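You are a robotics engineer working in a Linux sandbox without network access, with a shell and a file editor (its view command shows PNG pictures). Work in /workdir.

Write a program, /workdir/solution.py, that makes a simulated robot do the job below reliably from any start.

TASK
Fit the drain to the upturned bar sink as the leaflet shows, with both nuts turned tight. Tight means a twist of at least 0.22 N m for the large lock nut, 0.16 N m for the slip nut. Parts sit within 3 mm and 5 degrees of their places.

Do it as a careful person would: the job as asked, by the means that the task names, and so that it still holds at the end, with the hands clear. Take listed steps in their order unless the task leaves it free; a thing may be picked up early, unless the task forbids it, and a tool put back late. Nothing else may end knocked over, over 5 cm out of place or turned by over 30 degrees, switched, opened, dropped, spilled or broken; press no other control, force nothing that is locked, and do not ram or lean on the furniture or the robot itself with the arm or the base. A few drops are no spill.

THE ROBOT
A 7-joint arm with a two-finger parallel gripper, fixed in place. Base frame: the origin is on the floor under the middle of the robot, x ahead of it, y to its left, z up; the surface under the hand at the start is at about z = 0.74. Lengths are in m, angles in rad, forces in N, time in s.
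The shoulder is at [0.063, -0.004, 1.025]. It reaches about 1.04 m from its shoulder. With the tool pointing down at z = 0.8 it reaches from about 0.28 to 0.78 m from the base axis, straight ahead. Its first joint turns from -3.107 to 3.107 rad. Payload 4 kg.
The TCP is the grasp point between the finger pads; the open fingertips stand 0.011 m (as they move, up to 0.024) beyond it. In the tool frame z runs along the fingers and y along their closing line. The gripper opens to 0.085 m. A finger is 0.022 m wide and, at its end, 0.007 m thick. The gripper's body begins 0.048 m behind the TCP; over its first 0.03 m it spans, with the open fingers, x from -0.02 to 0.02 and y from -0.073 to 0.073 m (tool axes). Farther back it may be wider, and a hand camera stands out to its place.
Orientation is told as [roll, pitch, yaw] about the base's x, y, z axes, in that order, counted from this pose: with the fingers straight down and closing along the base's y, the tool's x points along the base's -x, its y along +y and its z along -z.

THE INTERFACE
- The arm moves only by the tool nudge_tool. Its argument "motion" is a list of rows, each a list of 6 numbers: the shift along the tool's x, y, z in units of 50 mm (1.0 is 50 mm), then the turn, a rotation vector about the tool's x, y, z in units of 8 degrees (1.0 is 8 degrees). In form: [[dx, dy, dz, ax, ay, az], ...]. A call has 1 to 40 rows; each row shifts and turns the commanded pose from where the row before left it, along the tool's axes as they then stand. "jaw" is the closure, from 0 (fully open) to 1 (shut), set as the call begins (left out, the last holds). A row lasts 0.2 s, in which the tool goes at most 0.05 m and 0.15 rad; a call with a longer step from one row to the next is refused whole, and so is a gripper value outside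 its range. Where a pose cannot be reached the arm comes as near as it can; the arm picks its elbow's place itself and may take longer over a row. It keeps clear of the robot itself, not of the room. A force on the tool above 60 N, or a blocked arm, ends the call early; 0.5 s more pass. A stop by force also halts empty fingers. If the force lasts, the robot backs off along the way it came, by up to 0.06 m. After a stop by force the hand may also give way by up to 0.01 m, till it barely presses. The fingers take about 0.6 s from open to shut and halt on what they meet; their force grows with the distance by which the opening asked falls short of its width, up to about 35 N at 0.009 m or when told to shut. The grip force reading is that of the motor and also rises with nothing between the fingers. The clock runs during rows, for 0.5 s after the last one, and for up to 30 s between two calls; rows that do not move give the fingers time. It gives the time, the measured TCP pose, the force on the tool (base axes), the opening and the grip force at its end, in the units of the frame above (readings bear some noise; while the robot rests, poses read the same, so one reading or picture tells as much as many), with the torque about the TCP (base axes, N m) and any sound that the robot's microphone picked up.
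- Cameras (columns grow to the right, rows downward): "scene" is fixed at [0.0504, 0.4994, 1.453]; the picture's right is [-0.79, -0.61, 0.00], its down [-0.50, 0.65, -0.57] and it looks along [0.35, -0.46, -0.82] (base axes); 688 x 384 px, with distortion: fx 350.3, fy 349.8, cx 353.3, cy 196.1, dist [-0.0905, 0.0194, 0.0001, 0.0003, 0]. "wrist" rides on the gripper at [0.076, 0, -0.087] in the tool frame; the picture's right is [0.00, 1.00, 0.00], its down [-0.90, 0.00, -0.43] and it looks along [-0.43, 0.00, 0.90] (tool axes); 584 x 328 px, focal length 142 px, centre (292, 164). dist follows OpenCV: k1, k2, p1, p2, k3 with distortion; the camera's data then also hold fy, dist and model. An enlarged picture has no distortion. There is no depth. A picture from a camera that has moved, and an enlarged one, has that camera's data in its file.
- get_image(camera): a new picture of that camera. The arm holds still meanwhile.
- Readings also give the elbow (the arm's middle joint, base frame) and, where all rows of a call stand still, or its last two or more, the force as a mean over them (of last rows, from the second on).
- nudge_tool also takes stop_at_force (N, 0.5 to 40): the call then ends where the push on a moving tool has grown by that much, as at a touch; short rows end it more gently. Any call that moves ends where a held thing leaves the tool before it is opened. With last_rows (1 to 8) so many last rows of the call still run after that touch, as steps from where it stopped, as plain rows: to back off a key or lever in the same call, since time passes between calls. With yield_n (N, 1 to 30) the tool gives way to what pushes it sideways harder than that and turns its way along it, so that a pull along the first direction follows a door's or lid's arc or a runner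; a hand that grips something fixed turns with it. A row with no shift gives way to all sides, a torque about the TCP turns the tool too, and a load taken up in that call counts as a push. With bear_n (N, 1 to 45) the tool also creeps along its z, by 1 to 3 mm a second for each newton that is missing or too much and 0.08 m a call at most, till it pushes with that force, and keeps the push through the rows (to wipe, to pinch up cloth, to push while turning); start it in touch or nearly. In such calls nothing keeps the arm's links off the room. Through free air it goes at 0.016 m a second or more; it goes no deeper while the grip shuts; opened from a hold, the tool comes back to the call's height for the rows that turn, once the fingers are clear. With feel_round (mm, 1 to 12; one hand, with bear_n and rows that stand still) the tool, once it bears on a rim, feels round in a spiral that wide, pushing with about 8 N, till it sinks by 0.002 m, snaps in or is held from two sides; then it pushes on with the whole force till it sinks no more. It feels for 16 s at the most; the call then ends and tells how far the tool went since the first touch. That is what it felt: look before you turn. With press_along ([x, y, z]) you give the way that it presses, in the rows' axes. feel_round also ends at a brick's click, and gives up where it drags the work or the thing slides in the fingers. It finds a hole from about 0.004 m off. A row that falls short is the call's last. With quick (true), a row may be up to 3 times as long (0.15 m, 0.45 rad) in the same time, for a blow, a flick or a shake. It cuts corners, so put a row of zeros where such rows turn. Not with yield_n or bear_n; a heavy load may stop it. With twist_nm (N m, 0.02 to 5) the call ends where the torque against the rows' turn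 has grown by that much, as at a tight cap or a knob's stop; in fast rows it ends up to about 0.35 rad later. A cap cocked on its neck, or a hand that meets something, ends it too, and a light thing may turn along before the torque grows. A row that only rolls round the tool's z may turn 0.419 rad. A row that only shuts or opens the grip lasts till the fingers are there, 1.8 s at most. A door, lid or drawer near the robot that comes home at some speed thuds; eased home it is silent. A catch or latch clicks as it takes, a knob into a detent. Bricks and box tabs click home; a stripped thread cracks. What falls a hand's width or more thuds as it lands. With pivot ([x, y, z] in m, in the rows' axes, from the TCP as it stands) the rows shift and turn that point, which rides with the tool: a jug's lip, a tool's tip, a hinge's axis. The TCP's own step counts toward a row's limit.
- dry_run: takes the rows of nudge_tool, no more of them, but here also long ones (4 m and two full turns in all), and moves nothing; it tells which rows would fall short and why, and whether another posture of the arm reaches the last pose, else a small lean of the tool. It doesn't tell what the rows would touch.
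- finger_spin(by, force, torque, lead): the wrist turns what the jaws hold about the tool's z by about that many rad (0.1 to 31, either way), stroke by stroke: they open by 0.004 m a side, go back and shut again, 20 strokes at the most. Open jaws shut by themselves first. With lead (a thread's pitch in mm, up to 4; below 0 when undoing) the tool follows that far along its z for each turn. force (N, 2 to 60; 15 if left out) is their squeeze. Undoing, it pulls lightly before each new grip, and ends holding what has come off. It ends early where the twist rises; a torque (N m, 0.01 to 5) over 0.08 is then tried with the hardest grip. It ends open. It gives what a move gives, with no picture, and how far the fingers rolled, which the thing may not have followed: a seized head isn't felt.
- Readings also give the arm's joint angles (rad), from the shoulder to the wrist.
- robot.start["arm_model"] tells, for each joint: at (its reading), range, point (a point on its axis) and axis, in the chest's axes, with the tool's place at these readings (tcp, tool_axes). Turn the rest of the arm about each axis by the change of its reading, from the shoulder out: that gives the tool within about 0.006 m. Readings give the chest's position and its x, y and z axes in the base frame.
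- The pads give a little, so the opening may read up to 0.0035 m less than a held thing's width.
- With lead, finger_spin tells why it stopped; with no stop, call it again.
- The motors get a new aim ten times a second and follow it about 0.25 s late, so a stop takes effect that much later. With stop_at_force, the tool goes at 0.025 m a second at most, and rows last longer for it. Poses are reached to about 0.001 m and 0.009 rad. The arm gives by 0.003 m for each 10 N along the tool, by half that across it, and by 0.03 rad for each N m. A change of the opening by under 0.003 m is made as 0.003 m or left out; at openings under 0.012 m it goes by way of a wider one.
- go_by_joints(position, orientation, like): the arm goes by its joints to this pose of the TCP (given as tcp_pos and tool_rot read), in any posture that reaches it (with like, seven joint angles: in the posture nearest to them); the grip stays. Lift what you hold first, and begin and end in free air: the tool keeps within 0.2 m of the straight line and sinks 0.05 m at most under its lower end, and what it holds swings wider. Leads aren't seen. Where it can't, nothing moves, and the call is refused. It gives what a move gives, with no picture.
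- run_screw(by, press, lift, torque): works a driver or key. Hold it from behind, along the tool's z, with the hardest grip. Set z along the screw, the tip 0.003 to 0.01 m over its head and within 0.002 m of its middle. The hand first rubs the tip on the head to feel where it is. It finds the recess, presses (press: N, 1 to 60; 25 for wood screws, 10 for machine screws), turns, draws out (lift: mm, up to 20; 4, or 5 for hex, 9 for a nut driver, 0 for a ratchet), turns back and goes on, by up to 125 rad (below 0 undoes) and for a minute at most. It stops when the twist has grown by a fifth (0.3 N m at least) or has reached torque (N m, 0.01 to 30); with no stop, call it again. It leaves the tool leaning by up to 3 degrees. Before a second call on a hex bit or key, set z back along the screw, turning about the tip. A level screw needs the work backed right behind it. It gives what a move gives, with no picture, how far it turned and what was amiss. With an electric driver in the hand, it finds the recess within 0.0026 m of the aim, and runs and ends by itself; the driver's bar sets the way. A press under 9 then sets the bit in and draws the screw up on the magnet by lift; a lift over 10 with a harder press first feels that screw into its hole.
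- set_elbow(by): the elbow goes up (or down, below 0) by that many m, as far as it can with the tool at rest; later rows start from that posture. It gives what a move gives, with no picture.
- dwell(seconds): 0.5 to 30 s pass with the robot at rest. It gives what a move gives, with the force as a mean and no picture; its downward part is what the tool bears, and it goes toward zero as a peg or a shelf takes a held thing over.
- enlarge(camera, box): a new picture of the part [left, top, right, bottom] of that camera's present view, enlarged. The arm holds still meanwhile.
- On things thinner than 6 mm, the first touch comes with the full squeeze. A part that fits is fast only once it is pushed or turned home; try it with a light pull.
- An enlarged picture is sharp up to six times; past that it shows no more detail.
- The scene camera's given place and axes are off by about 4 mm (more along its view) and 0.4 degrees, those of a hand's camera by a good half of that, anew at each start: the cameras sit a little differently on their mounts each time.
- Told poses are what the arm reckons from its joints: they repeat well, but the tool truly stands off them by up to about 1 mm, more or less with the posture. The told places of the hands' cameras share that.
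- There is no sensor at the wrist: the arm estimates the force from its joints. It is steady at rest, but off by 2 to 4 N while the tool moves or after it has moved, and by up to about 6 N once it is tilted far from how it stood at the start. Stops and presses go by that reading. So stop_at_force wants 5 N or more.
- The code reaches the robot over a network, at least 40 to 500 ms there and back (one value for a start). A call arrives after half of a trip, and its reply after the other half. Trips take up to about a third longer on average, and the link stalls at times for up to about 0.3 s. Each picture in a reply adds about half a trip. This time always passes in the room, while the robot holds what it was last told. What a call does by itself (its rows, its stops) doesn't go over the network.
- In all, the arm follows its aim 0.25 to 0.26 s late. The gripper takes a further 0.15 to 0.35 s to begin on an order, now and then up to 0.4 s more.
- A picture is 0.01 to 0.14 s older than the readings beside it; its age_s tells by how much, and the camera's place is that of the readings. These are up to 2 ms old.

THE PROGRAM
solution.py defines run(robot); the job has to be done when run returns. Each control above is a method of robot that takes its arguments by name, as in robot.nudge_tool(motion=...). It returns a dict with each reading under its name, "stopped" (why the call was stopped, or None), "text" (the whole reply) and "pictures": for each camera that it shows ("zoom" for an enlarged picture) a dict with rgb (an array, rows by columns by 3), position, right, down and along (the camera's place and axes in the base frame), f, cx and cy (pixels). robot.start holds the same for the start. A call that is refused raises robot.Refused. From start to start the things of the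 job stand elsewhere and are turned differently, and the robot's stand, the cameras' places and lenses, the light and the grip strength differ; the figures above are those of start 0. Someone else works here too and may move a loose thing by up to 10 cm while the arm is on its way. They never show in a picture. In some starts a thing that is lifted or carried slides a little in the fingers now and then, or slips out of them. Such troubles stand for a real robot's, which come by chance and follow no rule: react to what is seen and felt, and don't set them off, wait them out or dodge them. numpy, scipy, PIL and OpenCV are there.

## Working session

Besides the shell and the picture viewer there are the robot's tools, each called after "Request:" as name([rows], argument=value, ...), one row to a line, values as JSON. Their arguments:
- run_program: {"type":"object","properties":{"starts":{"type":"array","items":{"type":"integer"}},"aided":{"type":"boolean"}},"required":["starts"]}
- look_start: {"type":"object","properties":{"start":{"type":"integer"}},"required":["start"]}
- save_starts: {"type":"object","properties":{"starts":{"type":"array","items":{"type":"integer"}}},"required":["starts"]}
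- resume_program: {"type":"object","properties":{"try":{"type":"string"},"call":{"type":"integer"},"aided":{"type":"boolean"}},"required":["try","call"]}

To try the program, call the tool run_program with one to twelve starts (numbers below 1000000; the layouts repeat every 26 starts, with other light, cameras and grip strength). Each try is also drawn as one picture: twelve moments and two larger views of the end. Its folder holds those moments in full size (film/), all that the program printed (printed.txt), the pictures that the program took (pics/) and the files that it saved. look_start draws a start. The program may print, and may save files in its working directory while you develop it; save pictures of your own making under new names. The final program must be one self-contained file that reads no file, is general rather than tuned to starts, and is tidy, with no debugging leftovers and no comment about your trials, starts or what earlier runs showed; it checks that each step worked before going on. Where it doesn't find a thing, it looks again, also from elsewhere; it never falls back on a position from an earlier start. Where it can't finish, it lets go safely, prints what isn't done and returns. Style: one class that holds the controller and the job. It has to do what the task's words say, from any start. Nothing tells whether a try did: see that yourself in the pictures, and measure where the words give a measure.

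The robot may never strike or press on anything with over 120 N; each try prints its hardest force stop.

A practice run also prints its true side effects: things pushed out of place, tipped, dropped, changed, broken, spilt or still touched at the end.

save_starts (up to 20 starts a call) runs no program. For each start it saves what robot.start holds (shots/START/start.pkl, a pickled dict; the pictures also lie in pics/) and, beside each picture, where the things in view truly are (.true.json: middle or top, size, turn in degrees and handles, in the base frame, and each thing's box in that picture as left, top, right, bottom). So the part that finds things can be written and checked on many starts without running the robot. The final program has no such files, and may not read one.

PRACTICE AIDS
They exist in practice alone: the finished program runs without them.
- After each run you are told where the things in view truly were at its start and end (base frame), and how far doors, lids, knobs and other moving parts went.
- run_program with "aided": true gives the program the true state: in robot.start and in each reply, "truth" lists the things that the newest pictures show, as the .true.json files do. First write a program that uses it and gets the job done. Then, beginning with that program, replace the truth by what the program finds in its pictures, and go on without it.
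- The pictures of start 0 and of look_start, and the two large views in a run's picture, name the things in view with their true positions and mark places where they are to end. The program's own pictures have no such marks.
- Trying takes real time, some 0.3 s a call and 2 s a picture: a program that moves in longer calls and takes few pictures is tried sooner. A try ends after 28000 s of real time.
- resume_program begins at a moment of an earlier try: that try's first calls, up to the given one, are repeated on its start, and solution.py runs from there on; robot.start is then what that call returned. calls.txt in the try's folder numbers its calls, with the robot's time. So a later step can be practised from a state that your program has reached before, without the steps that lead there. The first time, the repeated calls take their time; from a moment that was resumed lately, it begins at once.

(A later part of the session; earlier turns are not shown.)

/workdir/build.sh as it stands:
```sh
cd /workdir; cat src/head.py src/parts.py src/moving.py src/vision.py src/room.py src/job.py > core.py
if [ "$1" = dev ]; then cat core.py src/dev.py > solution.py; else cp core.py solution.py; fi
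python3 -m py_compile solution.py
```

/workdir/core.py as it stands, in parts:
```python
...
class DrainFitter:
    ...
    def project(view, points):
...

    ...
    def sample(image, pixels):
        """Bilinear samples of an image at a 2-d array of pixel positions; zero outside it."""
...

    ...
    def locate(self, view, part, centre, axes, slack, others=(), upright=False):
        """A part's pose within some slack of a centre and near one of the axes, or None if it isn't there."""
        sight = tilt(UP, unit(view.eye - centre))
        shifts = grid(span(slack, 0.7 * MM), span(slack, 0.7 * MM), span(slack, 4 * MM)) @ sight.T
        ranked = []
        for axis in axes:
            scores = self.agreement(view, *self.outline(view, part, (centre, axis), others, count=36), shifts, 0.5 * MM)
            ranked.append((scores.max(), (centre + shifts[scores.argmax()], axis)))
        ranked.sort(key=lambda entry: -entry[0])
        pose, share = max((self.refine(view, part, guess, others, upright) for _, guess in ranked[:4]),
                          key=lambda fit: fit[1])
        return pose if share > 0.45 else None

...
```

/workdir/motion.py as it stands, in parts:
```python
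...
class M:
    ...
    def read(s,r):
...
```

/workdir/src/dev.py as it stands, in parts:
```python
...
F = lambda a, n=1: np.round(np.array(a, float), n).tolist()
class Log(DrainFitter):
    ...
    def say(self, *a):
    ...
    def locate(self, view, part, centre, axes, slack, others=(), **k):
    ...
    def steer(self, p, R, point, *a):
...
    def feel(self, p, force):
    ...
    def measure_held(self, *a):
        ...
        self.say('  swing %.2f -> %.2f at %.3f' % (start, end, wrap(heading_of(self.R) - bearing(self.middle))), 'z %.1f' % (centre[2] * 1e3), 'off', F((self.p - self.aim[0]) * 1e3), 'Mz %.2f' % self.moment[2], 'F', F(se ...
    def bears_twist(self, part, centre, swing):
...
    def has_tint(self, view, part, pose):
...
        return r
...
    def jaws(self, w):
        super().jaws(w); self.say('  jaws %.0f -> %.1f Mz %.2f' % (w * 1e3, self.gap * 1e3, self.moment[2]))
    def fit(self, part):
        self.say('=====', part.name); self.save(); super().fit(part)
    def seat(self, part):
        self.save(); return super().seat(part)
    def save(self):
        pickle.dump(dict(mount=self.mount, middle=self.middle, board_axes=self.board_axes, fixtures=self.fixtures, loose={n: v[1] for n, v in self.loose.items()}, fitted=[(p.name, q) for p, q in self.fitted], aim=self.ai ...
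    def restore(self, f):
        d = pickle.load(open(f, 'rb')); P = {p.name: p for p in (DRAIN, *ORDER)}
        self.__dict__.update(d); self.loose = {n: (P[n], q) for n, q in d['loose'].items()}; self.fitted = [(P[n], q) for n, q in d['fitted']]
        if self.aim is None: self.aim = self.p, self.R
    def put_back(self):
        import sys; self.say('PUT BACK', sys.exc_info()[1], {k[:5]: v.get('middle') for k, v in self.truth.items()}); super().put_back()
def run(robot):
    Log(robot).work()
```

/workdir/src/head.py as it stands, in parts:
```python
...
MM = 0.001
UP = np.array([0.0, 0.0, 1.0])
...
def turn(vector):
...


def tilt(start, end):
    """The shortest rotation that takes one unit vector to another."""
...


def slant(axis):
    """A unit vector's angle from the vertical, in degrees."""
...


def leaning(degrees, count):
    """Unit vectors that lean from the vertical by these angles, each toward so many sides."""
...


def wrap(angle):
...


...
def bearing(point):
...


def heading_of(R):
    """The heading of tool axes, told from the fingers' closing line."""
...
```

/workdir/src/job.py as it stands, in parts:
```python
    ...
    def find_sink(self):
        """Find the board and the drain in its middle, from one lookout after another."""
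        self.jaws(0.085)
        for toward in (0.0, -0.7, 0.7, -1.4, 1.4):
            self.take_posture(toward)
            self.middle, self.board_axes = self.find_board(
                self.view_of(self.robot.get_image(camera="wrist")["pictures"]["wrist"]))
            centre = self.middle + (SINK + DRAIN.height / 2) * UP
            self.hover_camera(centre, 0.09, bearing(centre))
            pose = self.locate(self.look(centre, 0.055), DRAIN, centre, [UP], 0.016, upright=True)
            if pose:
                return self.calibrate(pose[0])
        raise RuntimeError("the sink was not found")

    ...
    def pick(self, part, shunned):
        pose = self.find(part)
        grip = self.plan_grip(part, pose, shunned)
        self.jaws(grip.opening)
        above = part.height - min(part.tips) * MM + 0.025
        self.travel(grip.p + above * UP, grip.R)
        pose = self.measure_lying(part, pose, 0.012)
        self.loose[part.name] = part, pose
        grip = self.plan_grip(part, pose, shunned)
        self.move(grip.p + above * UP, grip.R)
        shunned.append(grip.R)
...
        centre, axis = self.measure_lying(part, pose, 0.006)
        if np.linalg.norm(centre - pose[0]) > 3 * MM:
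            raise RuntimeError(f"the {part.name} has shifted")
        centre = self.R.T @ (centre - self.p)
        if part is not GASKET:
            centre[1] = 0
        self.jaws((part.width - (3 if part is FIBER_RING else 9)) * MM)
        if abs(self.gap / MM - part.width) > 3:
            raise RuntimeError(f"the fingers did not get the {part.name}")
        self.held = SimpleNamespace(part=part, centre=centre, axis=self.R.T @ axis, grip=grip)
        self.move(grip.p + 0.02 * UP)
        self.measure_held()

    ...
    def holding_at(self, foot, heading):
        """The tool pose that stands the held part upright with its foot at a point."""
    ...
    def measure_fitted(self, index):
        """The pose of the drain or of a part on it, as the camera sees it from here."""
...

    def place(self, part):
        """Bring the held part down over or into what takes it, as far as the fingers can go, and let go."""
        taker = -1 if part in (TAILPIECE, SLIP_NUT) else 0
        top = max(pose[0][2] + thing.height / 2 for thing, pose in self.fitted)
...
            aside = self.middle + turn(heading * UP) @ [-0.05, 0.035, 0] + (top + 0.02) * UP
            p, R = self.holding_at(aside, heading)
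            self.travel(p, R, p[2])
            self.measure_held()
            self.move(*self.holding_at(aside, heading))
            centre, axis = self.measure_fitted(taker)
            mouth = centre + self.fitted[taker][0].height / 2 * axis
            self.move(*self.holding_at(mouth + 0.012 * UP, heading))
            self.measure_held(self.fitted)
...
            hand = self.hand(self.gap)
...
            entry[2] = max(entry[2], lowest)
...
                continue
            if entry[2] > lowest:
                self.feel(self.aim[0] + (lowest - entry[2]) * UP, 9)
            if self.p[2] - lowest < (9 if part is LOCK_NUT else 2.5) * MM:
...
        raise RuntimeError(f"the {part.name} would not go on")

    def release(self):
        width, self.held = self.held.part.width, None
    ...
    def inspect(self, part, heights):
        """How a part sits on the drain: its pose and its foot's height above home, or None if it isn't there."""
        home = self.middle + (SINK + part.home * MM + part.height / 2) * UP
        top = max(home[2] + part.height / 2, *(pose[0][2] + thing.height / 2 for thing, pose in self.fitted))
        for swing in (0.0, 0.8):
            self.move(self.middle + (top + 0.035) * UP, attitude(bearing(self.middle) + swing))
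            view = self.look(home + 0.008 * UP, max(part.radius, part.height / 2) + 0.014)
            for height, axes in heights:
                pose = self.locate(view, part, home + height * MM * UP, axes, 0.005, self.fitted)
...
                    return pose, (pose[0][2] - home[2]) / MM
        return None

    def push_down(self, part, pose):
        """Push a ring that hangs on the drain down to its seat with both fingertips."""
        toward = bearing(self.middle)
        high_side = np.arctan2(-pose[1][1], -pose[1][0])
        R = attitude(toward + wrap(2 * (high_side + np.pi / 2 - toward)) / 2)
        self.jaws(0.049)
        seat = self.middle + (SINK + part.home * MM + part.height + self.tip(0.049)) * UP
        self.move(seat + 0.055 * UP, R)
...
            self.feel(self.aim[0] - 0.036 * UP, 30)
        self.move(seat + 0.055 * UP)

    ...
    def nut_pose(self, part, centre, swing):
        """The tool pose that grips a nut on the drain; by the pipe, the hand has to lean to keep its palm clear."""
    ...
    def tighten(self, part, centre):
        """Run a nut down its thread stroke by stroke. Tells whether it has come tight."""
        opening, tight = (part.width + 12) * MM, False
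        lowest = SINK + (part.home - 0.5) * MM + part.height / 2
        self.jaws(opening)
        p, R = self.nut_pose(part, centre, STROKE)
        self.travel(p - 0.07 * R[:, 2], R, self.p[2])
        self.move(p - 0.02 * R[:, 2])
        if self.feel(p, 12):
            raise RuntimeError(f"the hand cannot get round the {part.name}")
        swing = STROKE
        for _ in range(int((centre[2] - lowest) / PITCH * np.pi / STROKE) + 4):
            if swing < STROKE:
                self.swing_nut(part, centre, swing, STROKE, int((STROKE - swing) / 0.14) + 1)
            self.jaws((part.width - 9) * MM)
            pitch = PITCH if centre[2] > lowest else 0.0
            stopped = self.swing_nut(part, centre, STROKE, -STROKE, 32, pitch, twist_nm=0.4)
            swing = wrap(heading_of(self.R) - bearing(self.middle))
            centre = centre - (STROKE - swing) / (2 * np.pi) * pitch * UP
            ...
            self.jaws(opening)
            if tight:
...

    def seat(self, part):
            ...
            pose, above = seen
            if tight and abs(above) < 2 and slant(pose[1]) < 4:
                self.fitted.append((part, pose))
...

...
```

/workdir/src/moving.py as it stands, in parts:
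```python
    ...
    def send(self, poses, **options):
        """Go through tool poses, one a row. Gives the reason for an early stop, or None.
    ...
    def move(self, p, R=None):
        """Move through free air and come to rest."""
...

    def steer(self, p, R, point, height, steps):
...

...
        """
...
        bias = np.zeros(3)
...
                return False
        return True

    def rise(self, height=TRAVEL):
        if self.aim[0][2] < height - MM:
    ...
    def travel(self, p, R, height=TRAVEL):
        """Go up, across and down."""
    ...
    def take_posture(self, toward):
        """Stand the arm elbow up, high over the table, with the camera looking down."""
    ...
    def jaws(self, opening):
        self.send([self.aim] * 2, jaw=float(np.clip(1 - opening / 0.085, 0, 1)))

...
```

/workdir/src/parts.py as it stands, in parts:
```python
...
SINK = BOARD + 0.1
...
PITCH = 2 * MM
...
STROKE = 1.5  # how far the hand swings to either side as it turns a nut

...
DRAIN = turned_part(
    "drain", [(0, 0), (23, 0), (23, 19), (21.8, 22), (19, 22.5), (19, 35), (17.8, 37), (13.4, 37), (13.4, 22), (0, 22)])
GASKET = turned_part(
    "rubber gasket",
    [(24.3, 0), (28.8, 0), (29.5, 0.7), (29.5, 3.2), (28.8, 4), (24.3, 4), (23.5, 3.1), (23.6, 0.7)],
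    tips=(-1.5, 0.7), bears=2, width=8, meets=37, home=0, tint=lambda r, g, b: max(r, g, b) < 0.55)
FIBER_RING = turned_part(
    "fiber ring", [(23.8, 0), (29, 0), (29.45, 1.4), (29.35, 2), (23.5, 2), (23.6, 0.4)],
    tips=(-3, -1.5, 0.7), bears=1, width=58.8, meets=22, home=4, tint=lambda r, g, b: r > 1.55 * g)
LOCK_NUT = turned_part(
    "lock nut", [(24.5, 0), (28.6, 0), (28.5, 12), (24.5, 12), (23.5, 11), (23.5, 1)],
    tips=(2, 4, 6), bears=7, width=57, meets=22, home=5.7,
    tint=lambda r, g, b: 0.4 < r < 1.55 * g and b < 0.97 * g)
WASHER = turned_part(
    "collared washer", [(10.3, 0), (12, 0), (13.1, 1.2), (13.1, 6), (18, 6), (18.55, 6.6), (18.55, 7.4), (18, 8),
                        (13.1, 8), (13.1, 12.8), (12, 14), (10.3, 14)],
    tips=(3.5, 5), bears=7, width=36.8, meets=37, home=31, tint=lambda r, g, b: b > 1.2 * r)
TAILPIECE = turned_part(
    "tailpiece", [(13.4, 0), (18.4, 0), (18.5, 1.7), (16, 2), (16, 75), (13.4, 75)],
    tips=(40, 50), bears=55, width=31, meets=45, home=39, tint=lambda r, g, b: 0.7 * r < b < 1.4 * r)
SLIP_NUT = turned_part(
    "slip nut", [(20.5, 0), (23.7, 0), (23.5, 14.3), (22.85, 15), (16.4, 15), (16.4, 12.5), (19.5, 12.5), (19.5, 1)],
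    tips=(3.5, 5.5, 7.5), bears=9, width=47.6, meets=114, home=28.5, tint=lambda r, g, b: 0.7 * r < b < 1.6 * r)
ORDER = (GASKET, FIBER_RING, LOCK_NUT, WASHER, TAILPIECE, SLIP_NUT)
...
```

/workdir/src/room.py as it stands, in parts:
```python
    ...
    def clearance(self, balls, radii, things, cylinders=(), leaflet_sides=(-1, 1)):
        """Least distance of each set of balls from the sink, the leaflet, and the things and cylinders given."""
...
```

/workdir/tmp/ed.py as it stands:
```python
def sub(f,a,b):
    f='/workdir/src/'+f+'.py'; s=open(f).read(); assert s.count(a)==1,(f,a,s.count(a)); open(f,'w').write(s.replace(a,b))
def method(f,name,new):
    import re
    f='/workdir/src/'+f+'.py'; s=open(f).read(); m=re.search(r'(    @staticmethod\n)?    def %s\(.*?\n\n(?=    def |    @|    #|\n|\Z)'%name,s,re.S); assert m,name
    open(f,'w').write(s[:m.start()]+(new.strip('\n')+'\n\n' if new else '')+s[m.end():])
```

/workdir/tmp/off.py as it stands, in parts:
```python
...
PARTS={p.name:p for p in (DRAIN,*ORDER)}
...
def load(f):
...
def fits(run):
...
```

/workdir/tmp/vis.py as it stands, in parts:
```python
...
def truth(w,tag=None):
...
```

```bash
cd /workdir
cat > tmp/p.py <<'E'
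exec(open('/workdir/tmp/ed.py').read())
method('job','bears_twist','''
    def bears_twist(self, part, centre, swing):
        """Turn a gripped nut on in small steps. Tells whether it resists twice running with ample twist."""
        before = 0.0
        for step in np.arange(swing - 0.025, max(swing - 0.6, -STROKE - 0.25), -0.025):
            self.send([self.nut_pose(part, centre, step)] * 2)
            twist = (self.moment + np.cross(self.p - centre, self.force))[2]
            if min(before, twist) > TIGHT:
                return True
            before = twist
        return False
''')
sub('parts','STROKE = 1.5 ','TIGHT = 0.45  # N m: twice what the lock nut needs, as the reading is noisy\nSTROKE = 1.5 ')
sub('job','STROKE, -STROKE, 36, pitch','STROKE, -STROKE, 32, pitch')
sub('job','/ 0.13) + 1)','/ 0.14) + 1)')
method('moving','steer','''
    def steer(self, p, R, point, height, steps):
        """Come down to a pose from a height above it, steering out the error of a point of the tool.

        Tells whether the way was free.
        """
        self.move(p + height * UP, R)
        bias = np.zeros(3)
        for above in np.linspace(height, 0, steps + 1)[:-1]:
            bias += 0.7 * (p + above * UP + R @ point - self.p - self.R @ point)
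            if self.feel(p + (above - height / steps) * UP + bias, 10):
                return False
        return True
''')
sub('moving','[self.aim] * 4, jaw','[self.aim] * 2, jaw')
sub('job','''        self.steer(grip.p, grip.R, np.zeros(3), above - 0.015, 3)
''','''        if not self.steer(grip.p, grip.R, np.zeros(3), above - 0.015, 3):
            raise RuntimeError(f"something is in the way of the {part.name}")
''')
sub('job','''        self.move(grip.p + above * UP, grip.R)
        shunned''','''        self.move(grip.p + above * UP, grip.R)
        shunned''')
method('job','place','''
    def place(self, part):
        """Bring the held part down over or into what takes it, as far as the fingers can go, and let go."""
        taker = -1 if part in (TAILPIECE, SLIP_NUT) else 0
        top = max(pose[0][2] + thing.height / 2 for thing, pose in self.fitted)
        for heading in bearing(self.middle) + np.array([0.0, 0.5, -0.5, 0.2]):
            aside = self.middle + turn(heading * UP) @ [-0.05, 0.035, 0] + (top + 0.02) * UP
            p, R = self.holding_at(aside, heading)
            self.travel(p, R, p[2])
            self.measure_held()
            self.move(*self.holding_at(aside, heading))
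            centre, axis = self.measure_fitted(taker)
            mouth = centre + self.fitted[taker][0].height / 2 * axis
            self.move(*self.holding_at(mouth + 0.012 * UP, heading))
            self.measure_held(self.fitted)
            entry, R = self.holding_at(mouth + (SINK + (part.meets + 1.5) * MM - top) * UP, heading)
            heights = entry[2] + np.arange(part.home - part.meets - 2.5, 60, 0.25) * MM
            hand = self.hand(self.gap)
            balls = entry + (heights - entry[2])[:, None, None] * UP + hand[:, :3] @ R.T
            lowest = heights[np.argmax(self.clearance(balls, hand[:, 3], self.fitted) > 1.2 * MM)]
            entry[2] = max(entry[2], lowest)
            if not self.steer(entry, R, self.held.centre - part.height / 2 * self.held.axis, 0.008, 3):
                continue
            if entry[2] > lowest:
                self.feel(self.aim[0] + (lowest - entry[2]) * UP, 9)
            if self.p[2] - lowest < (9 if part is LOCK_NUT else 2.5) * MM:
                return self.release()
        raise RuntimeError(f"the {part.name} would not go on")
''')
sub('job','''                if pose:
                    return pose, (pose[0][2]''','''                if pose and self.has_tint(view, part, pose):
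                    return pose, (pose[0][2]''')
sub('job','tight and above < 1.5 and slant(pose[1]) < 4','tight and abs(above) < 2 and slant(pose[1]) < 4')
sub('job','''        self.steer(seat + 0.036 * UP, R, np.zeros(3), 0.008, 2)
        self.feel(self.aim[0] - 0.036 * UP, 30)
''','''        if self.steer(seat + 0.036 * UP, R, np.zeros(3), 0.008, 2):
            self.feel(self.aim[0] - 0.036 * UP, 30)
''')
method('job','fit','''
    def fit(self, part):
        """Fetch a part and bring it home; after a mishap, see where it has got to and go on from there."""
        shunned, carried = [], False
        for _ in range(6):
            try:
                self.take_posture(bearing(self.middle))
                if carried and self.seat(part):
                    return
                self.pick(part, shunned)
                carried = True
                self.place(part)
                if self.seat(part):
                    return
                print(f"The {part.name} is not in its place.")
            except (RuntimeError, self.robot.Refused) as error:
                print(f"Trouble with the {part.name}: {error}.")
                self.put_back()
        raise RuntimeError(f"the {part.name} could not be fitted")
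''')
s=open('/workdir/src/dev.py').read()
s=s.replace("super().steer(p, R, point, *a); self.say('  steer err', F((self.p + self.R @ point - p - R @ point) * 1e3, 2), 'F', F(self.force))","r = super().steer(p, R, point, *a); self.say('  steer err', F((self.p + self.R @ point - p - R @ point) * 1e3, 2), 'F', F(self.force)); return r")
s=s.replace("    def jaws(self, w):","""    def bears_twist(self, part, centre, swing):
        tw = []; send = self.send
        def spy(*a, **k):
            r = send(*a, **k); tw.append('%.2f/%d/%.1f' % ((self.moment + np.cross(self.p - centre, self.force))[2], 1e3 * wrap(heading_of(self.R) - heading_of(self.aim[1])), self.gap * 1e3)); return r
        self.send = spy
        try: r = super().bears_twist(part, centre, swing)
        finally: del self.send
        self.say('  TWIST', r, ' '.join(tw)); return r
    def has_tint(self, view, part, pose):
        r = super().has_tint(view, part, pose)
        if not r and not self.searching: self.say('  NO TINT', part.name)
        return r
    searching = False
    def search(self, *a, **k):
        self.searching = True
        try: return super().search(*a, **k)
        finally: self.searching = False
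    def jaws(self, w):""")
s=s.replace("self.say('PUT BACK');","import sys; self.say('PUT BACK', sys.exc_info()[1], {k[:5]: v.get('middle') for k, v in self.truth.items()});")
open('/workdir/src/dev.py','w').write(s)
E
python3 tmp/p.py && ./build.sh dev && cat > tmp/t.py <<'E'
from off import *
for run in ('runs/020_start22','runs/023_start22'):
    for f in fits(run):
        if f['slack']==0.005:
            o,w=load('%s/v_%03d.pkl'%(run,f['n'])); part=PARTS[f['part']]; c,a=f['pose']
            ring=np.array(leaning([90],24))@tilt(UP,a).T
            face=o.sample(w.rgb,o.project(w,c+part.height/2*a+part.face*ring[None]))
            print(run[5:8],f['n'],f['part'],'%.2f'%f['share'],o.has_tint(w,part,f['pose']),np.round((np.median(face[0],0)+1)/np.median(w.rgb),2))
# false fits: part absent
for n,part in ((45,GASKET),(84,FIBER_RING),(120,LOCK_NUT),(207,WASHER),(243,TAILPIECE),(279,SLIP_NUT)):
    o,w=load('runs/020_start22/v_%03d.pkl'%n); m=o.middle
    others=[(p,(m+(SINK+(getattr(p,'home',0))*MM+p.height/2)*UP,UP)) for p in (DRAIN,*ORDER[:ORDER.index(part)])]
    home=m+(SINK+part.home*MM+part.height/2)*UP
    for h,ax in ((0,[UP]),(3,[UP]),(10,[UP]),(16,leaning([0,12,24],12)),(8,leaning([0,12,24],12))):
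        sh=[]; r0=o.refine
        def spy(*a,**k):
            r=r0(*a,**k); sh.append(r[1]); return r
        o.refine=spy; pose=o.locate(w,part,home+h*MM*UP,ax,0.005,others); del o.refine
        print(part.name,h,'%.2f'%max(sh),pose and (o.has_tint(w,part,pose),np.round((pose[0]-home)*1e3,1)))
E
cd /workdir && PYTHONPATH=tmp python3 tmp/t.py; python3 -c "
import json;print(str(json.load(open('/workdir/shots/22/pics/000_wrist.true.json')))[:600])"
```

```text
{'time_s': 0.0, 'things': [{'name': 'rubber gasket', 'centre': [0.515, 0.015, 0.764], 'size': [0.059, 0.059, 0.004], 'yaw': -90.0, 'tilt': 0, 'foot_top_z': [0.762, 0.766], 'box': [291, 153, 307, 168]}, {'name': 'fiber ring', 'centre': [0.605, 0.015, 0.763], 'size': [0.059, 0.059, 0.002], 'yaw': -90.0, 'tilt': 0, 'foot_top_z': [0.762, 0.764], 'box': [291, 175, 306, 187]}, {'name': 'collared washer', 'centre': [0.511, -0.482, 0.761], 'size': [0.037, 0.037, 0.014], 'yaw': 100.0, 'tilt': 0, 'foot_top_z': [0.754, 0.768], 'box': [158, 155, 169, 164]}, {'name': 'flanged tailpiece', 'centre': [0.732, Traceback (most recent call last):
  File "/workdir/tmp/t.py", line 1, in <module>
    from off import *
  File "/workdir/tmp/off.py", line 2, in <module>
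    from core import *
  File "/workdir/core.py", line 8, in <module>
    import cv2
ModuleNotFoundError: No module named 'cv2'
```

```bash
cd /workdir && sed -i "s/v.get('middle')/v.get('centre')/" src/dev.py && ./build.sh dev && python3 tmp/t.py
```

```text
020 57 rubber gasket 0.58 True [0.26 0.27 0.17]
020 66 rubber gasket 0.52 True [0.23 0.25 0.15]
020 75 rubber gasket 0.49 True [0.21 0.24 0.12]
020 84 rubber gasket 0.53 True [0.15 0.17 0.07]
020 120 fiber ring 0.77 True [1.07 0.45 0.17]
020 156 lock nut 0.83 True [0.92 0.75 0.08]
020 207 lock nut 0.74 True [0.92 0.75 0.1 ]
020 243 collared washer 0.83 True [0.12 0.76 1.22]
020 279 tailpiece 0.78 True [0.89 0.93 0.87]
020 316 slip nut 0.68 True [0.72 0.78 0.76]
020 361 slip nut 0.69 True [0.78 0.84 0.83]
020 385 slip nut 0.70 True [0.74 0.8  0.77]
023 2 lock nut 0.82 True [0.9  0.73 0.07]
023 65 lock nut 0.78 True [0.93 0.73 0.08]
023 101 collared washer 0.84 True [0.11 0.76 1.23]
023 137 tailpiece 0.79 True [0.91 0.94 0.87]
023 174 slip nut 0.71 True [0.75 0.81 0.77]
023 250 slip nut 0.71 True [0.77 0.83 0.8 ]
rubber gasket 0 0.23 None
rubber gasket 3 0.14 None
rubber gasket 10 0.15 None
rubber gasket 16 0.28 None
rubber gasket 8 0.25 None
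fiber ring 0 0.77 (np.False_, array([-0.1, -0.3, -2.2]))
fiber ring 3 0.68 (np.False_, array([-0.3, -0.3, -2.4]))
fiber ring 10 0.38 None
fiber ring 16 0.48 (np.False_, array([ 1.9, -0.8,  7.4]))
fiber ring 8 0.48 (np.False_, array([ 1.9, -0.8,  7.5]))
lock nut 0 0.33 None
lock nut 3 0.40 None
lock nut 10 0.38 None
lock nut 16 0.30 None
lock nut 8 0.40 None
collared washer 0 0.36 None
collared washer 3 0.36 None
collared washer 10 0.27 None
collared washer 16 0.20 None
collared washer 8 0.31 None
tailpiece 0 0.43 None
tailpiece 3 0.44 None
tailpiece 10 0.00 None
tailpiece 16 0.00 None
tailpiece 8 0.00 None
slip nut 0 0.53 (np.False_, array([ 3. , -0.7, -4. ]))
slip nut 3 0.53 (np.False_, array([ 3. , -0.7, -4.1]))
slip nut 10 0.36 None
slip nut 16 0.48 (np.False_, array([ 3.1, -2.2,  8.3]))
slip nut 8 0.48 (np.False_, array([ 5.5, -0.1, 12. ]))
```

```bash
cd /workdir && python3 - <<'E'
exec(open('/workdir/tmp/ed.py').read())
sub('vision','return pose if share > 0.45 else None','return pose if share > (0.36 if part is GASKET else 0.45) else None')
E
./build.sh dev
```

```text
(no output)
```

Request:
run_program(starts=[26,40,42,43], aided=true)

```text
start 26: the program ran to its end; ended at 628 s after 309 calls; force stops 0; side effects: none; picture: runs/024_start26/film.png
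truly, at the start (base frame, m): rubber gasket middle [0.685, -0.165, 0.764], turned 90.0 degrees; fiber ring middle [0.595, -0.165, 0.763], turned 90.0 degrees; collared washer middle [0.7, 0.213, 0.761], turned -73.0 degrees; flanged tailpiece middle [0.505, 0.265, 0.791], turned 90.0 degrees; large lock nut middle [0.507, -0.129, 0.76], turned 68.0 degrees; slip nut middle [0.672, 0.289, 0.761], turned -45.0 degrees; leaflet middle [0.323, 0.038, 0.873], turned 90.0 degrees; upturned bar sink middle [0.595, 0.05, 0.822], turned 90.0 degrees
truly, at the end (base frame, m): rubber gasket middle [0.594, 0.051, 0.856], turned 95.0 degrees; fiber ring middle [0.594, 0.05, 0.859], turned -174.0 degrees; flanged tailpiece middle [0.595, 0.05, 0.93], turned 65.0 degrees; large lock nut middle [0.595, 0.05, 0.866], turned 125.0 degrees; slip nut middle [0.595, 0.05, 0.89], turned -70.0 degrees; upturned bar sink middle [0.595, 0.05, 0.822], turned 89.0 degrees; sink drain board middle [0.595, 0.05, 0.752], turned 90.0 degrees; leaflet middle [0.323, 0.038, 0.873], turned 90.0 degrees
The drain is fitted and both nuts are tight.

start 40: the program ran to its end; ended at 422 s after 211 calls; force stops 0; side effects: none; picture: runs/024_start40/film.png
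truly, at the start (base frame, m): rubber gasket middle [0.515, -0.085, 0.764], turned -90.0 degrees; fiber ring middle [0.605, -0.085, 0.763], turned -90.0 degrees; collared washer middle [0.602, -0.462, 0.761], turned 92.0 degrees; flanged tailpiece middle [0.68, -0.472, 0.791], turned -167.0 degrees; large lock nut middle [0.726, -0.116, 0.76], turned -109.0 degrees; slip nut middle [0.63, -0.6, 0.757], turned 145.0 degrees; upturned bar sink middle [0.605, -0.3, 0.822], turned -90.0 degrees
truly, at the end (base frame, m): rubber gasket middle [0.604, -0.299, 0.856], turned -120.0 degrees; fiber ring middle [0.604, -0.299, 0.859], turned -30.0 degrees; collared washer middle [0.602, -0.462, 0.761], turned 92.0 degrees; flanged tailpiece middle [0.68, -0.472, 0.791], turned -167.0 degrees; large lock nut middle [0.604, -0.3, 0.866], turned -91.0 degrees; slip nut middle [0.63, -0.6, 0.757], turned 144.0 degrees; upturned bar sink middle [0.604, -0.3, 0.822], turned -90.0 degrees; sink drain board middle [0.605, -0.3, 0.752], turned -90.0 degrees; leaflet middle [0.877, -0.316, 0.873], turned -89.0 degrees; scrap tray middle [0.6, -0.745, 0.753], turned -90.0 degrees
Trouble with the collared washer: the hand cannot get at the collared washer.
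Trouble with the collared washer: the hand cannot get at the collared washer.
Trouble with the collared washer: the hand cannot get at the collared washer.
Trouble with the collared washer: the hand cannot get at the collared washer.
Trouble with the collared washer: the hand cannot get at the collared washer.
Trouble with the collared washer: the hand cannot get at the collared washer.
Stopped: the collared washer could not be fitted. Not done: collared washer, tailpiece, slip nut

start 42: the program ran to its end; ended at 201 s after 86 calls; force stops 0; side effects: none; picture: runs/024_start42/film.png
truly, at the start (base frame, m): rubber gasket middle [0.368, -0.672, 0.764], turned 45.0 degrees; fiber ring middle [0.304, -0.608, 0.763], turned 45.0 degrees; collared washer middle [0.687, -0.282, 0.761], turned -180.0 degrees; flanged tailpiece middle [0.529, -0.274, 0.791], turned 138.0 degrees; large lock nut middle [0.235, -0.511, 0.76], turned 131.0 degrees; slip nut middle [0.592, -0.316, 0.761], turned 148.0 degrees; leaflet middle [0.272, -0.247, 0.873], turned 45.0 degrees; upturned bar sink middle [0.456, -0.456, 0.822], turned 45.0 degrees
truly, at the end (base frame, m): rubber gasket middle [0.361, -0.659, 0.764], turned 19.0 degrees; fiber ring middle [0.304, -0.608, 0.763], turned 45.0 degrees; collared washer middle [0.687, -0.282, 0.761], turned -180.0 degrees; flanged tailpiece middle [0.529, -0.274, 0.791], turned 138.0 degrees; large lock nut middle [0.235, -0.511, 0.76], turned 131.0 degrees; slip nut middle [0.592, -0.316, 0.761], turned 147.0 degrees; upturned bar sink middle [0.456, -0.456, 0.822], turned 45.0 degrees; sink drain board middle [0.456, -0.456, 0.752], turned 45.0 degrees; leaflet middle [0.272, -0.247, 0.873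], turned 45.0 degrees
Trouble with the rubber gasket: the fingers did not get the rubber gasket.
Trouble with the rubber gasket: stopped in row 3: the held thing left the tool; the commanded pose is now the measured one.
Trouble with the rubber gasket: the hand cannot get at the rubber gasket.
Trouble with the rubber gasket: the hand cannot get at the rubber gasket.
Trouble with the rubber gasket: the hand cannot get at the rubber gasket.
Trouble with the rubber gasket: the hand cannot get at the rubber gasket.
Stopped: the rubber gasket could not be fitted. Not done: rubber gasket, fiber ring, lock nut, collared washer, tailpiece, slip nut

start 43: the program ran to its end; ended at 724 s after 383 calls; force stops 0; side effects: none; picture: runs/024_start43/film.png
truly, at the start (base frame, m): rubber gasket middle [0.565, 0.065, 0.764], turned -90.0 degrees; fiber ring middle [0.655, 0.065, 0.763], turned -90.0 degrees; collared washer middle [0.569, -0.342, 0.761], turned -63.0 degrees; flanged tailpiece middle [0.791, -0.32, 0.791], turned 173.0 degrees; large lock nut middle [0.745, 0.065, 0.76], turned -90.0 degrees; slip nut middle [0.58, -0.413, 0.761], turned -34.0 degrees; upturned bar sink middle [0.655, -0.15, 0.822], turned -90.0 degrees
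truly, at the end (base frame, m): rubber gasket middle [0.655, -0.151, 0.856], turned -110.0 degrees; fiber ring middle [0.655, -0.151, 0.859], turned 168.0 degrees; flanged tailpiece middle [0.655, -0.15, 0.93], turned -180.0 degrees; large lock nut middle [0.655, -0.15, 0.866], turned -110.0 degrees; slip nut middle [0.655, -0.15, 0.89], turned -8.0 degrees; upturned bar sink middle [0.655, -0.15, 0.822], turned -91.0 degrees; sink drain board middle [0.655, -0.15, 0.752], turned -90.0 degrees; leaflet middle [0.93, -0.12, 0.873], turned -88.0 degrees
Trouble with the rubber gasket: the fingers did not get the rubber gasket.
Trouble with the lock nut: the lock nut is no longer where it was.
The drain is fitted and both nuts are tight.
```

```bash
cd /workdir; for d in runs/024*; do echo "## $d"; cat $d/printed.txt; grep -E 'PUT|BAD|TWIST|TINT|TEXT|=====|STOP|grip ' $d/log.txt | cut -c1-260; done
```

```text
## runs/024_start26
The drain is fitted and both nuts are tight.
 21    54 ===== rubber gasket
 27    66 grip rubber gasket [685.1, -138.2, 785.9] swing 0.3 lean 0
 31    77 grip rubber gasket [685.3, -139.3, 786.6] swing 0.3 lean 0
 56   109 ===== fiber ring
 62   120 grip fiber ring [596.2, -163.3, 778.4] swing -1.3 lean 0
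 66   132 grip fiber ring [595.9, -165.1, 778.5] swing -1.3 lean 0
 91   166 ===== lock nut
 97   176 grip lock nut [508.0, -127.2, 775.2] swing -0.7 lean 0
101   186 grip lock nut [508.1, -128.6, 775.6] swing -0.7 lean 0
122   216   STOP stopped in row 12: the force on the tool changed by as much as was asked; the commanded pose now lies on the row's line, as far along as the tool got [0.5952, 0.0494, 0.8867] [0.5, 0.0, 3.8] [0.01, 0.11, -0.01] 0.0575
156   327   STOP stopped in row 15: the torque grew by the amount asked; the commanded pose is now the measured one [0.5976, 0.0509, 0.8814] [0.8, -0.3, 2.1] [-0.17, 0.1, -0.04] 0.0568
158   329   TWIST True 0.48/14/56.8 0.63/20/57.3
163   334 ===== collared washer
169   346 grip collared washer [701.5, 215.5, 779.7] swing 0.3 lean 0
173   355 grip collared washer [701.6, 214.3, 779.9] swing 0.3 lean 0
198   387 ===== tailpiece
204   398 grip tailpiece [506.3, 267.3, 815.2] swing 0.0 lean 0
208   405 grip tailpiece [506.5, 266.4, 816.7] swing -0.0 lean 0
233   440 ===== slip nut
239   451 grip slip nut [673.8, 291.5, 775.9] swing 0.0 lean 0
243   458 grip slip nut [673.3, 290.2, 778.7] swing -0.0 lean 0
300   616   STOP stopped in row 18: the torque grew by the amount asked; the commanded pose is now the measured one [0.589, 0.0504, 0.8999] [1.4, -3.5, 0.3] [0.36, 0.12, 0.01] 0.0468
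302   618   TWIST True 0.64/23/46.8 0.77/26/47.2
307   625 PUT BACK None {'rubbe': [0.594, 0.051, 0.856], 'fiber': [0.594, 0.05, 0.859], 'colla': [0.595, 0.05, 0.892], 'flang': [0.595, 0.05, 0.93], 'large': [0.595, 0.05, 0.866], 'slip ': [0.595, 0.05, 0.89], 'leafl': [0.323, 0.038, 0.873], 'uptur': [0.595, 0
## runs/024_start40
Trouble with the collared washer: the hand cannot get at the collared washer.
Trouble with the collared washer: the hand cannot get at the collared washer.
Trouble with the collared washer: the hand cannot get at the collared washer.
Trouble with the collared washer: the hand cannot get at the collared washer.
Trouble with the collared washer: the hand cannot get at the collared washer.
Trouble with the collared washer: the hand cannot get at the collared washer.
Stopped: the collared washer could not be fitted. Not done: collared washer, tailpiece, slip nut
 21    57 ===== rubber gasket
 27    69 grip rubber gasket [514.2, -58.6, 782.9] swing 0.2 lean 0
 31    80 grip rubber gasket [514.2, -59.3, 787.0] swing 0.2 lean 0
 56   110 ===== fiber ring
 62   122 grip fiber ring [604.6, -83.7, 777.7] swing -1.4 lean 0
 66   135 grip fiber ring [604.4, -84.8, 778.3] swing -1.4 lean 0
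 91   168 ===== lock nut
 97   180 grip lock nut [725.5, -114.9, 776.9] swing -0.7 lean 0
101   190 grip lock nut [725.6, -115.7, 775.9] swing -0.7 lean 0
122   220   STOP stopped in row 13: the force on the tool changed by as much as was asked; the commanded pose now lies on the row's line, as far along as the tool got [0.605, -0.2991, 0.8873] [-0.9, 0.8, 2.1] [-0.11, -0.26, 0.12] 0.058
156   330   STOP stopped in row 12: the torque grew by the amount asked; the commanded pose is now the measured one [0.6045, -0.2993, 0.8819] [0.1, 0.0, 1.3] [0.19, -0.07, -0.19] 0.058
170   345   TWIST True 0.29/17/58.0 0.25/16/58.0 0.34/17/58.0 0.19/20/58.0 0.21/18/58.0 0.18/20/57.5 0.12/12/57.5 0.05/9/57.3 0.02/9/57.3 0.08/10/56.8 0.11/12/56.4 0.05/11/56.0 0.51/24/56.0 0.56/26/56.0
175   350 ===== collared washer
181   363 PUT BACK the hand cannot get at the collared washer {'rubbe': [0.604, -0.299, 0.856], 'fiber': [0.604, -0.299, 0.859], 'colla': [0.602, -0.462, 0.761], 'flang': [0.68, -0.472, 0.791], 'large': [0.604, -0.3, 0.866], 'slip ': [0.63, -0.6, 0.757], 'uptu
187   375 PUT BACK the hand cannot get at the collared washer {'rubbe': [0.604, -0.299, 0.856], 'fiber': [0.604, -0.299, 0.859], 'colla': [0.602, -0.462, 0.761], 'flang': [0.68, -0.472, 0.791], 'large': [0.604, -0.3, 0.866], 'slip ': [0.63, -0.6, 0.757], 'uptu
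193   386 PUT BACK the hand cannot get at the collared washer {'rubbe': [0.604, -0.299, 0.856], 'fiber': [0.604, -0.299, 0.859], 'colla': [0.602, -0.462, 0.761], 'flang': [0.68, -0.472, 0.791], 'large': [0.604, -0.3, 0.866], 'slip ': [0.63, -0.6, 0.757], 'uptu
199   398 PUT BACK the hand cannot get at the collared washer {'rubbe': [0.604, -0.299, 0.856], 'fiber': [0.604, -0.299, 0.859], 'colla': [0.602, -0.462, 0.761], 'flang': [0.68, -0.472, 0.791], 'large': [0.604, -0.3, 0.866], 'slip ': [0.63, -0.6, 0.757], 'uptu
205   410 PUT BACK the hand cannot get at the collared washer {'rubbe': [0.604, -0.299, 0.856], 'fiber': [0.604, -0.299, 0.859], 'colla': [0.602, -0.462, 0.761], 'flang': [0.68, -0.472, 0.791], 'large': [0.604, -0.3, 0.866], 'slip ': [0.63, -0.6, 0.757], 'uptu
211   421 PUT BACK the hand cannot get at the collared washer {'rubbe': [0.604, -0.299, 0.856], 'fiber': [0.604, -0.299, 0.859], 'colla': [0.602, -0.462, 0.761], 'flang': [0.68, -0.472, 0.791], 'large': [0.604, -0.3, 0.866], 'slip ': [0.63, -0.6, 0.757], 'uptu
211   421 PUT BACK None {'rubbe': [0.604, -0.299, 0.856], 'fiber': [0.604, -0.299, 0.859], 'colla': [0.602, -0.462, 0.761], 'flang': [0.68, -0.472, 0.791], 'large': [0.604, -0.3, 0.866], 'slip ': [0.63, -0.6, 0.757], 'uptur': [0.604, -0.3, 0.822], 'sink ': [0.
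## runs/024_start42
Trouble with the rubber gasket: the fingers did not get the rubber gasket.
Trouble with the rubber gasket: stopped in row 3: the held thing left the tool; the commanded pose is now the measured one.
Trouble with the rubber gasket: the hand cannot get at the rubber gasket.
Trouble with the rubber gasket: the hand cannot get at the rubber gasket.
Trouble with the rubber gasket: the hand cannot get at the rubber gasket.
Trouble with the rubber gasket: the hand cannot get at the rubber gasket.
Stopped: the rubber gasket could not be fitted. Not done: rubber gasket, fiber ring, lock nut, collared washer, tailpiece, slip nut
 22    62 ===== rubber gasket
 28    76 grip rubber gasket [382.4, -651.6, 782.2] swing 0.4 lean 10
 32    87 grip rubber gasket [383.1, -652.8, 786.9] swing 0.3 lean 10
 39    98 PUT BACK the fingers did not get the rubber gasket {'rubbe': [0.363, -0.666, 0.766], 'fiber': [0.304, -0.608, 0.763], 'colla': [0.687, -0.282, 0.761], 'flang': [0.529, -0.274, 0.791], 'large': [0.235, -0.511, 0.76], 'slip ': [0.592, -0.316, 0.761], '
 47   115 grip rubber gasket [382.3, -650.1, 782.1] swing -0.1 lean 25
 51   126 grip rubber gasket [384.7, -659.5, 787.0] swing -0.2 lean 5
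 59   138   STOP stopped in row 3: the held thing left the tool; the commanded pose is now the measured one [0.3846, -0.6595, 0.8072] [-0.3, -0.2, -1.1] [-0.03, -0.21, -0.06] 0.0
 59   138 PUT BACK stopped in row 3: the held thing left the tool; the commanded pose is now the measured one {'rubbe': [0.361, -0.659, 0.764], 'fiber': [0.304, -0.608, 0.763], 'colla': [0.687, -0.282, 0.761], 'flang': [0.529, -0.274, 0.791], 'large': [0.235, 
 68   157 PUT BACK the hand cannot get at the rubber gasket {'rubbe': [0.361, -0.659, 0.764], 'fiber': [0.304, -0.608, 0.763], 'colla': [0.687, -0.282, 0.761], 'flang': [0.529, -0.274, 0.791], 'large': [0.235, -0.511, 0.76], 'slip ': [0.592, -0.316, 0.761], 'l
 74   172 PUT BACK the hand cannot get at the rubber gasket {'rubbe': [0.361, -0.659, 0.764], 'fiber': [0.304, -0.608, 0.763], 'colla': [0.687, -0.282, 0.761], 'flang': [0.529, -0.274, 0.791], 'large': [0.235, -0.511, 0.76], 'slip ': [0.592, -0.316, 0.761], 'l
 80   186 PUT BACK the hand cannot get at the rubber gasket {'rubbe': [0.361, -0.659, 0.764], 'fiber': [0.304, -0.608, 0.763], 'colla': [0.687, -0.282, 0.761], 'flang': [0.529, -0.274, 0.791], 'large': [0.235, -0.511, 0.76], 'slip ': [0.592, -0.316, 0.761], 'l
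 86   201 PUT BACK the hand cannot get at the rubber gasket {'rubbe': [0.361, -0.659, 0.764], 'fiber': [0.304, -0.608, 0.763], 'colla': [0.687, -0.282, 0.761], 'flang': [0.529, -0.274, 0.791], 'large': [0.235, -0.511, 0.76], 'slip ': [0.592, -0.316, 0.761], 'l
 86   201 PUT BACK None {'rubbe': [0.361, -0.659, 0.764], 'fiber': [0.304, -0.608, 0.763], 'colla': [0.687, -0.282, 0.761], 'flang': [0.529, -0.274, 0.791], 'large': [0.235, -0.511, 0.76], 'slip ': [0.592, -0.316, 0.761], 'leafl': [0.272, -0.247, 0.873], 'uptu
## runs/024_start43
Trouble with the rubber gasket: the fingers did not get the rubber gasket.
Trouble with the lock nut: the lock nut is no longer where it was.
The drain is fitted and both nuts are tight.
 22    57 ===== rubber gasket
 28    68 grip rubber gasket [564.4, 90.0, 785.3] swing -0.1 lean 0
 32    78 grip rubber gasket [564.6, 89.7, 787.4] swing -0.1 lean 0
 39    86 PUT BACK the fingers did not get the rubber gasket {'rubbe': [0.566, 0.074, 0.783], 'fiber': [0.655, 0.065, 0.763], 'colla': [0.569, -0.342, 0.761], 'flang': [0.791, -0.32, 0.791], 'large': [0.745, 0.065, 0.76], 'slip ': [0.58, -0.413, 0.761], 'uptur
 47   100 grip rubber gasket [564.4, 86.8, 781.4] swing -0.1 lean 0
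 51   110 grip rubber gasket [564.1, 86.5, 787.1] swing -0.1 lean 0
 76   138 ===== fiber ring
 82   151 grip fiber ring [654.6, 64.9, 777.5] swing 1.4 lean 0
 86   163 grip fiber ring [654.7, 64.5, 778.1] swing 1.4 lean 0
111   194 ===== lock nut
117   207 grip lock nut [744.3, 64.7, 779.3] swing 0.1 lean 0
121   216   loc lock nut BAD 0.15 [734.3, 67.3, 769.2] d [-10.0, 2.6, 5.7] slant 1.4
121   216 PUT BACK the lock nut is no longer where it was {'rubbe': [0.655, -0.151, 0.856], 'fiber': [0.655, -0.151, 0.859], 'colla': [0.569, -0.342, 0.761], 'flang': [0.791, -0.32, 0.791], 'large': [0.715, 0.064, 0.76], 'slip ': [0.58, -0.413, 0.761], 'uptur'
128   230 grip lock nut [714.5, 63.9, 781.3] swing -0.1 lean 0
132   238 grip lock nut [714.5, 63.3, 775.9] swing -0.1 lean 0
153   267   STOP stopped in row 13: the force on the tool changed by as much as was asked; the commanded pose now lies on the row's line, as far along as the tool got [0.654, -0.15, 0.8872] [0.1, -0.1, 0.4] [-0.07, 0.06, 0.16] 0.058
187   378   STOP stopped in row 12: the torque grew by the amount asked; the commanded pose is now the measured one [0.6548, -0.1497, 0.8816] [-0.3, 0.1, -1.0] [-0.12, -0.31, -0.04] 0.058
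203   394   TWIST True 0.46/20/58.0 0.28/18/58.0 0.43/17/58.0 0.40/21/58.0 0.37/17/58.0 0.35/15/58.0 0.28/18/57.6 0.22/15/57.6 0.27/16/57.2 0.14/5/57.2 0.02/15/56.8 0.04/11/56.4 -0.30/10/56.0 0.40/21/56.0 0.50/28/56.0 0.83/27/56.0
208   398 ===== collared washer
214   410 grip collared washer [568.0, -341.8, 786.6] swing -0.1 lean 0
218   418 grip collared washer [568.6, -342.5, 780.9] swing -0.1 lean 0
243   451 ===== tailpiece
255   474 grip tailpiece [787.7, -319.2, 816.8] swing 0.0 lean 20
259   483 grip tailpiece [788.2, -319.8, 815.5] swing -0.0 lean 20
284   519 ===== slip nut
290   530 grip slip nut [579.6, -412.8, 782.7] swing 0.0 lean 0
294   537 grip slip nut [579.5, -413.8, 779.0] swing -0.0 lean 0
339   642   STOP stopped in row 8: the torque grew by the amount asked; the commanded pose is now the measured one [0.6476, -0.1548, 0.9036] [-0.3, -0.8, -0.1] [0.58, -0.18, 0.16] 0.0476
362   664   TWIST False 0.20/3/47.6 0.19/-1/47.6 0.11/4/47.6 0.14/-2/47.6 0.23/-2/47.6 0.13/0/47.6 0.21/0/47.6 0.28/1/47.6 0.34/-1/47.6 0.19/0/47.6 0.27/0/47.6 0.30/3/47.6 0.27/-1/47.6 0.27/0/47.6 0.19/-5/47.6 0.22/1/47.6 0.13/0/47.6 0.17/3/47.6 0.15/-3/47.6 0
374   711   STOP stopped in row 31: the torque grew by the amount asked; the commanded pose is now the measured one [0.6538, -0.1409, 0.9005] [0.1, 0.7, -1.3] [-0.14, -0.12, 0.15] 0.0464
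376   713   TWIST True 0.66/20/46.4 0.96/24/46.8
381   722 PUT BACK None {'rubbe': [0.655, -0.151, 0.856], 'fiber': [0.655, -0.151, 0.859], 'colla': [0.655, -0.15, 0.892], 'flang': [0.655, -0.15, 0.93], 'large': [0.655, -0.15, 0.866], 'slip ': [0.655, -0.15, 0.89], 'uptur': [0.655, -0.15, 0.822], 'sink ': [0
```

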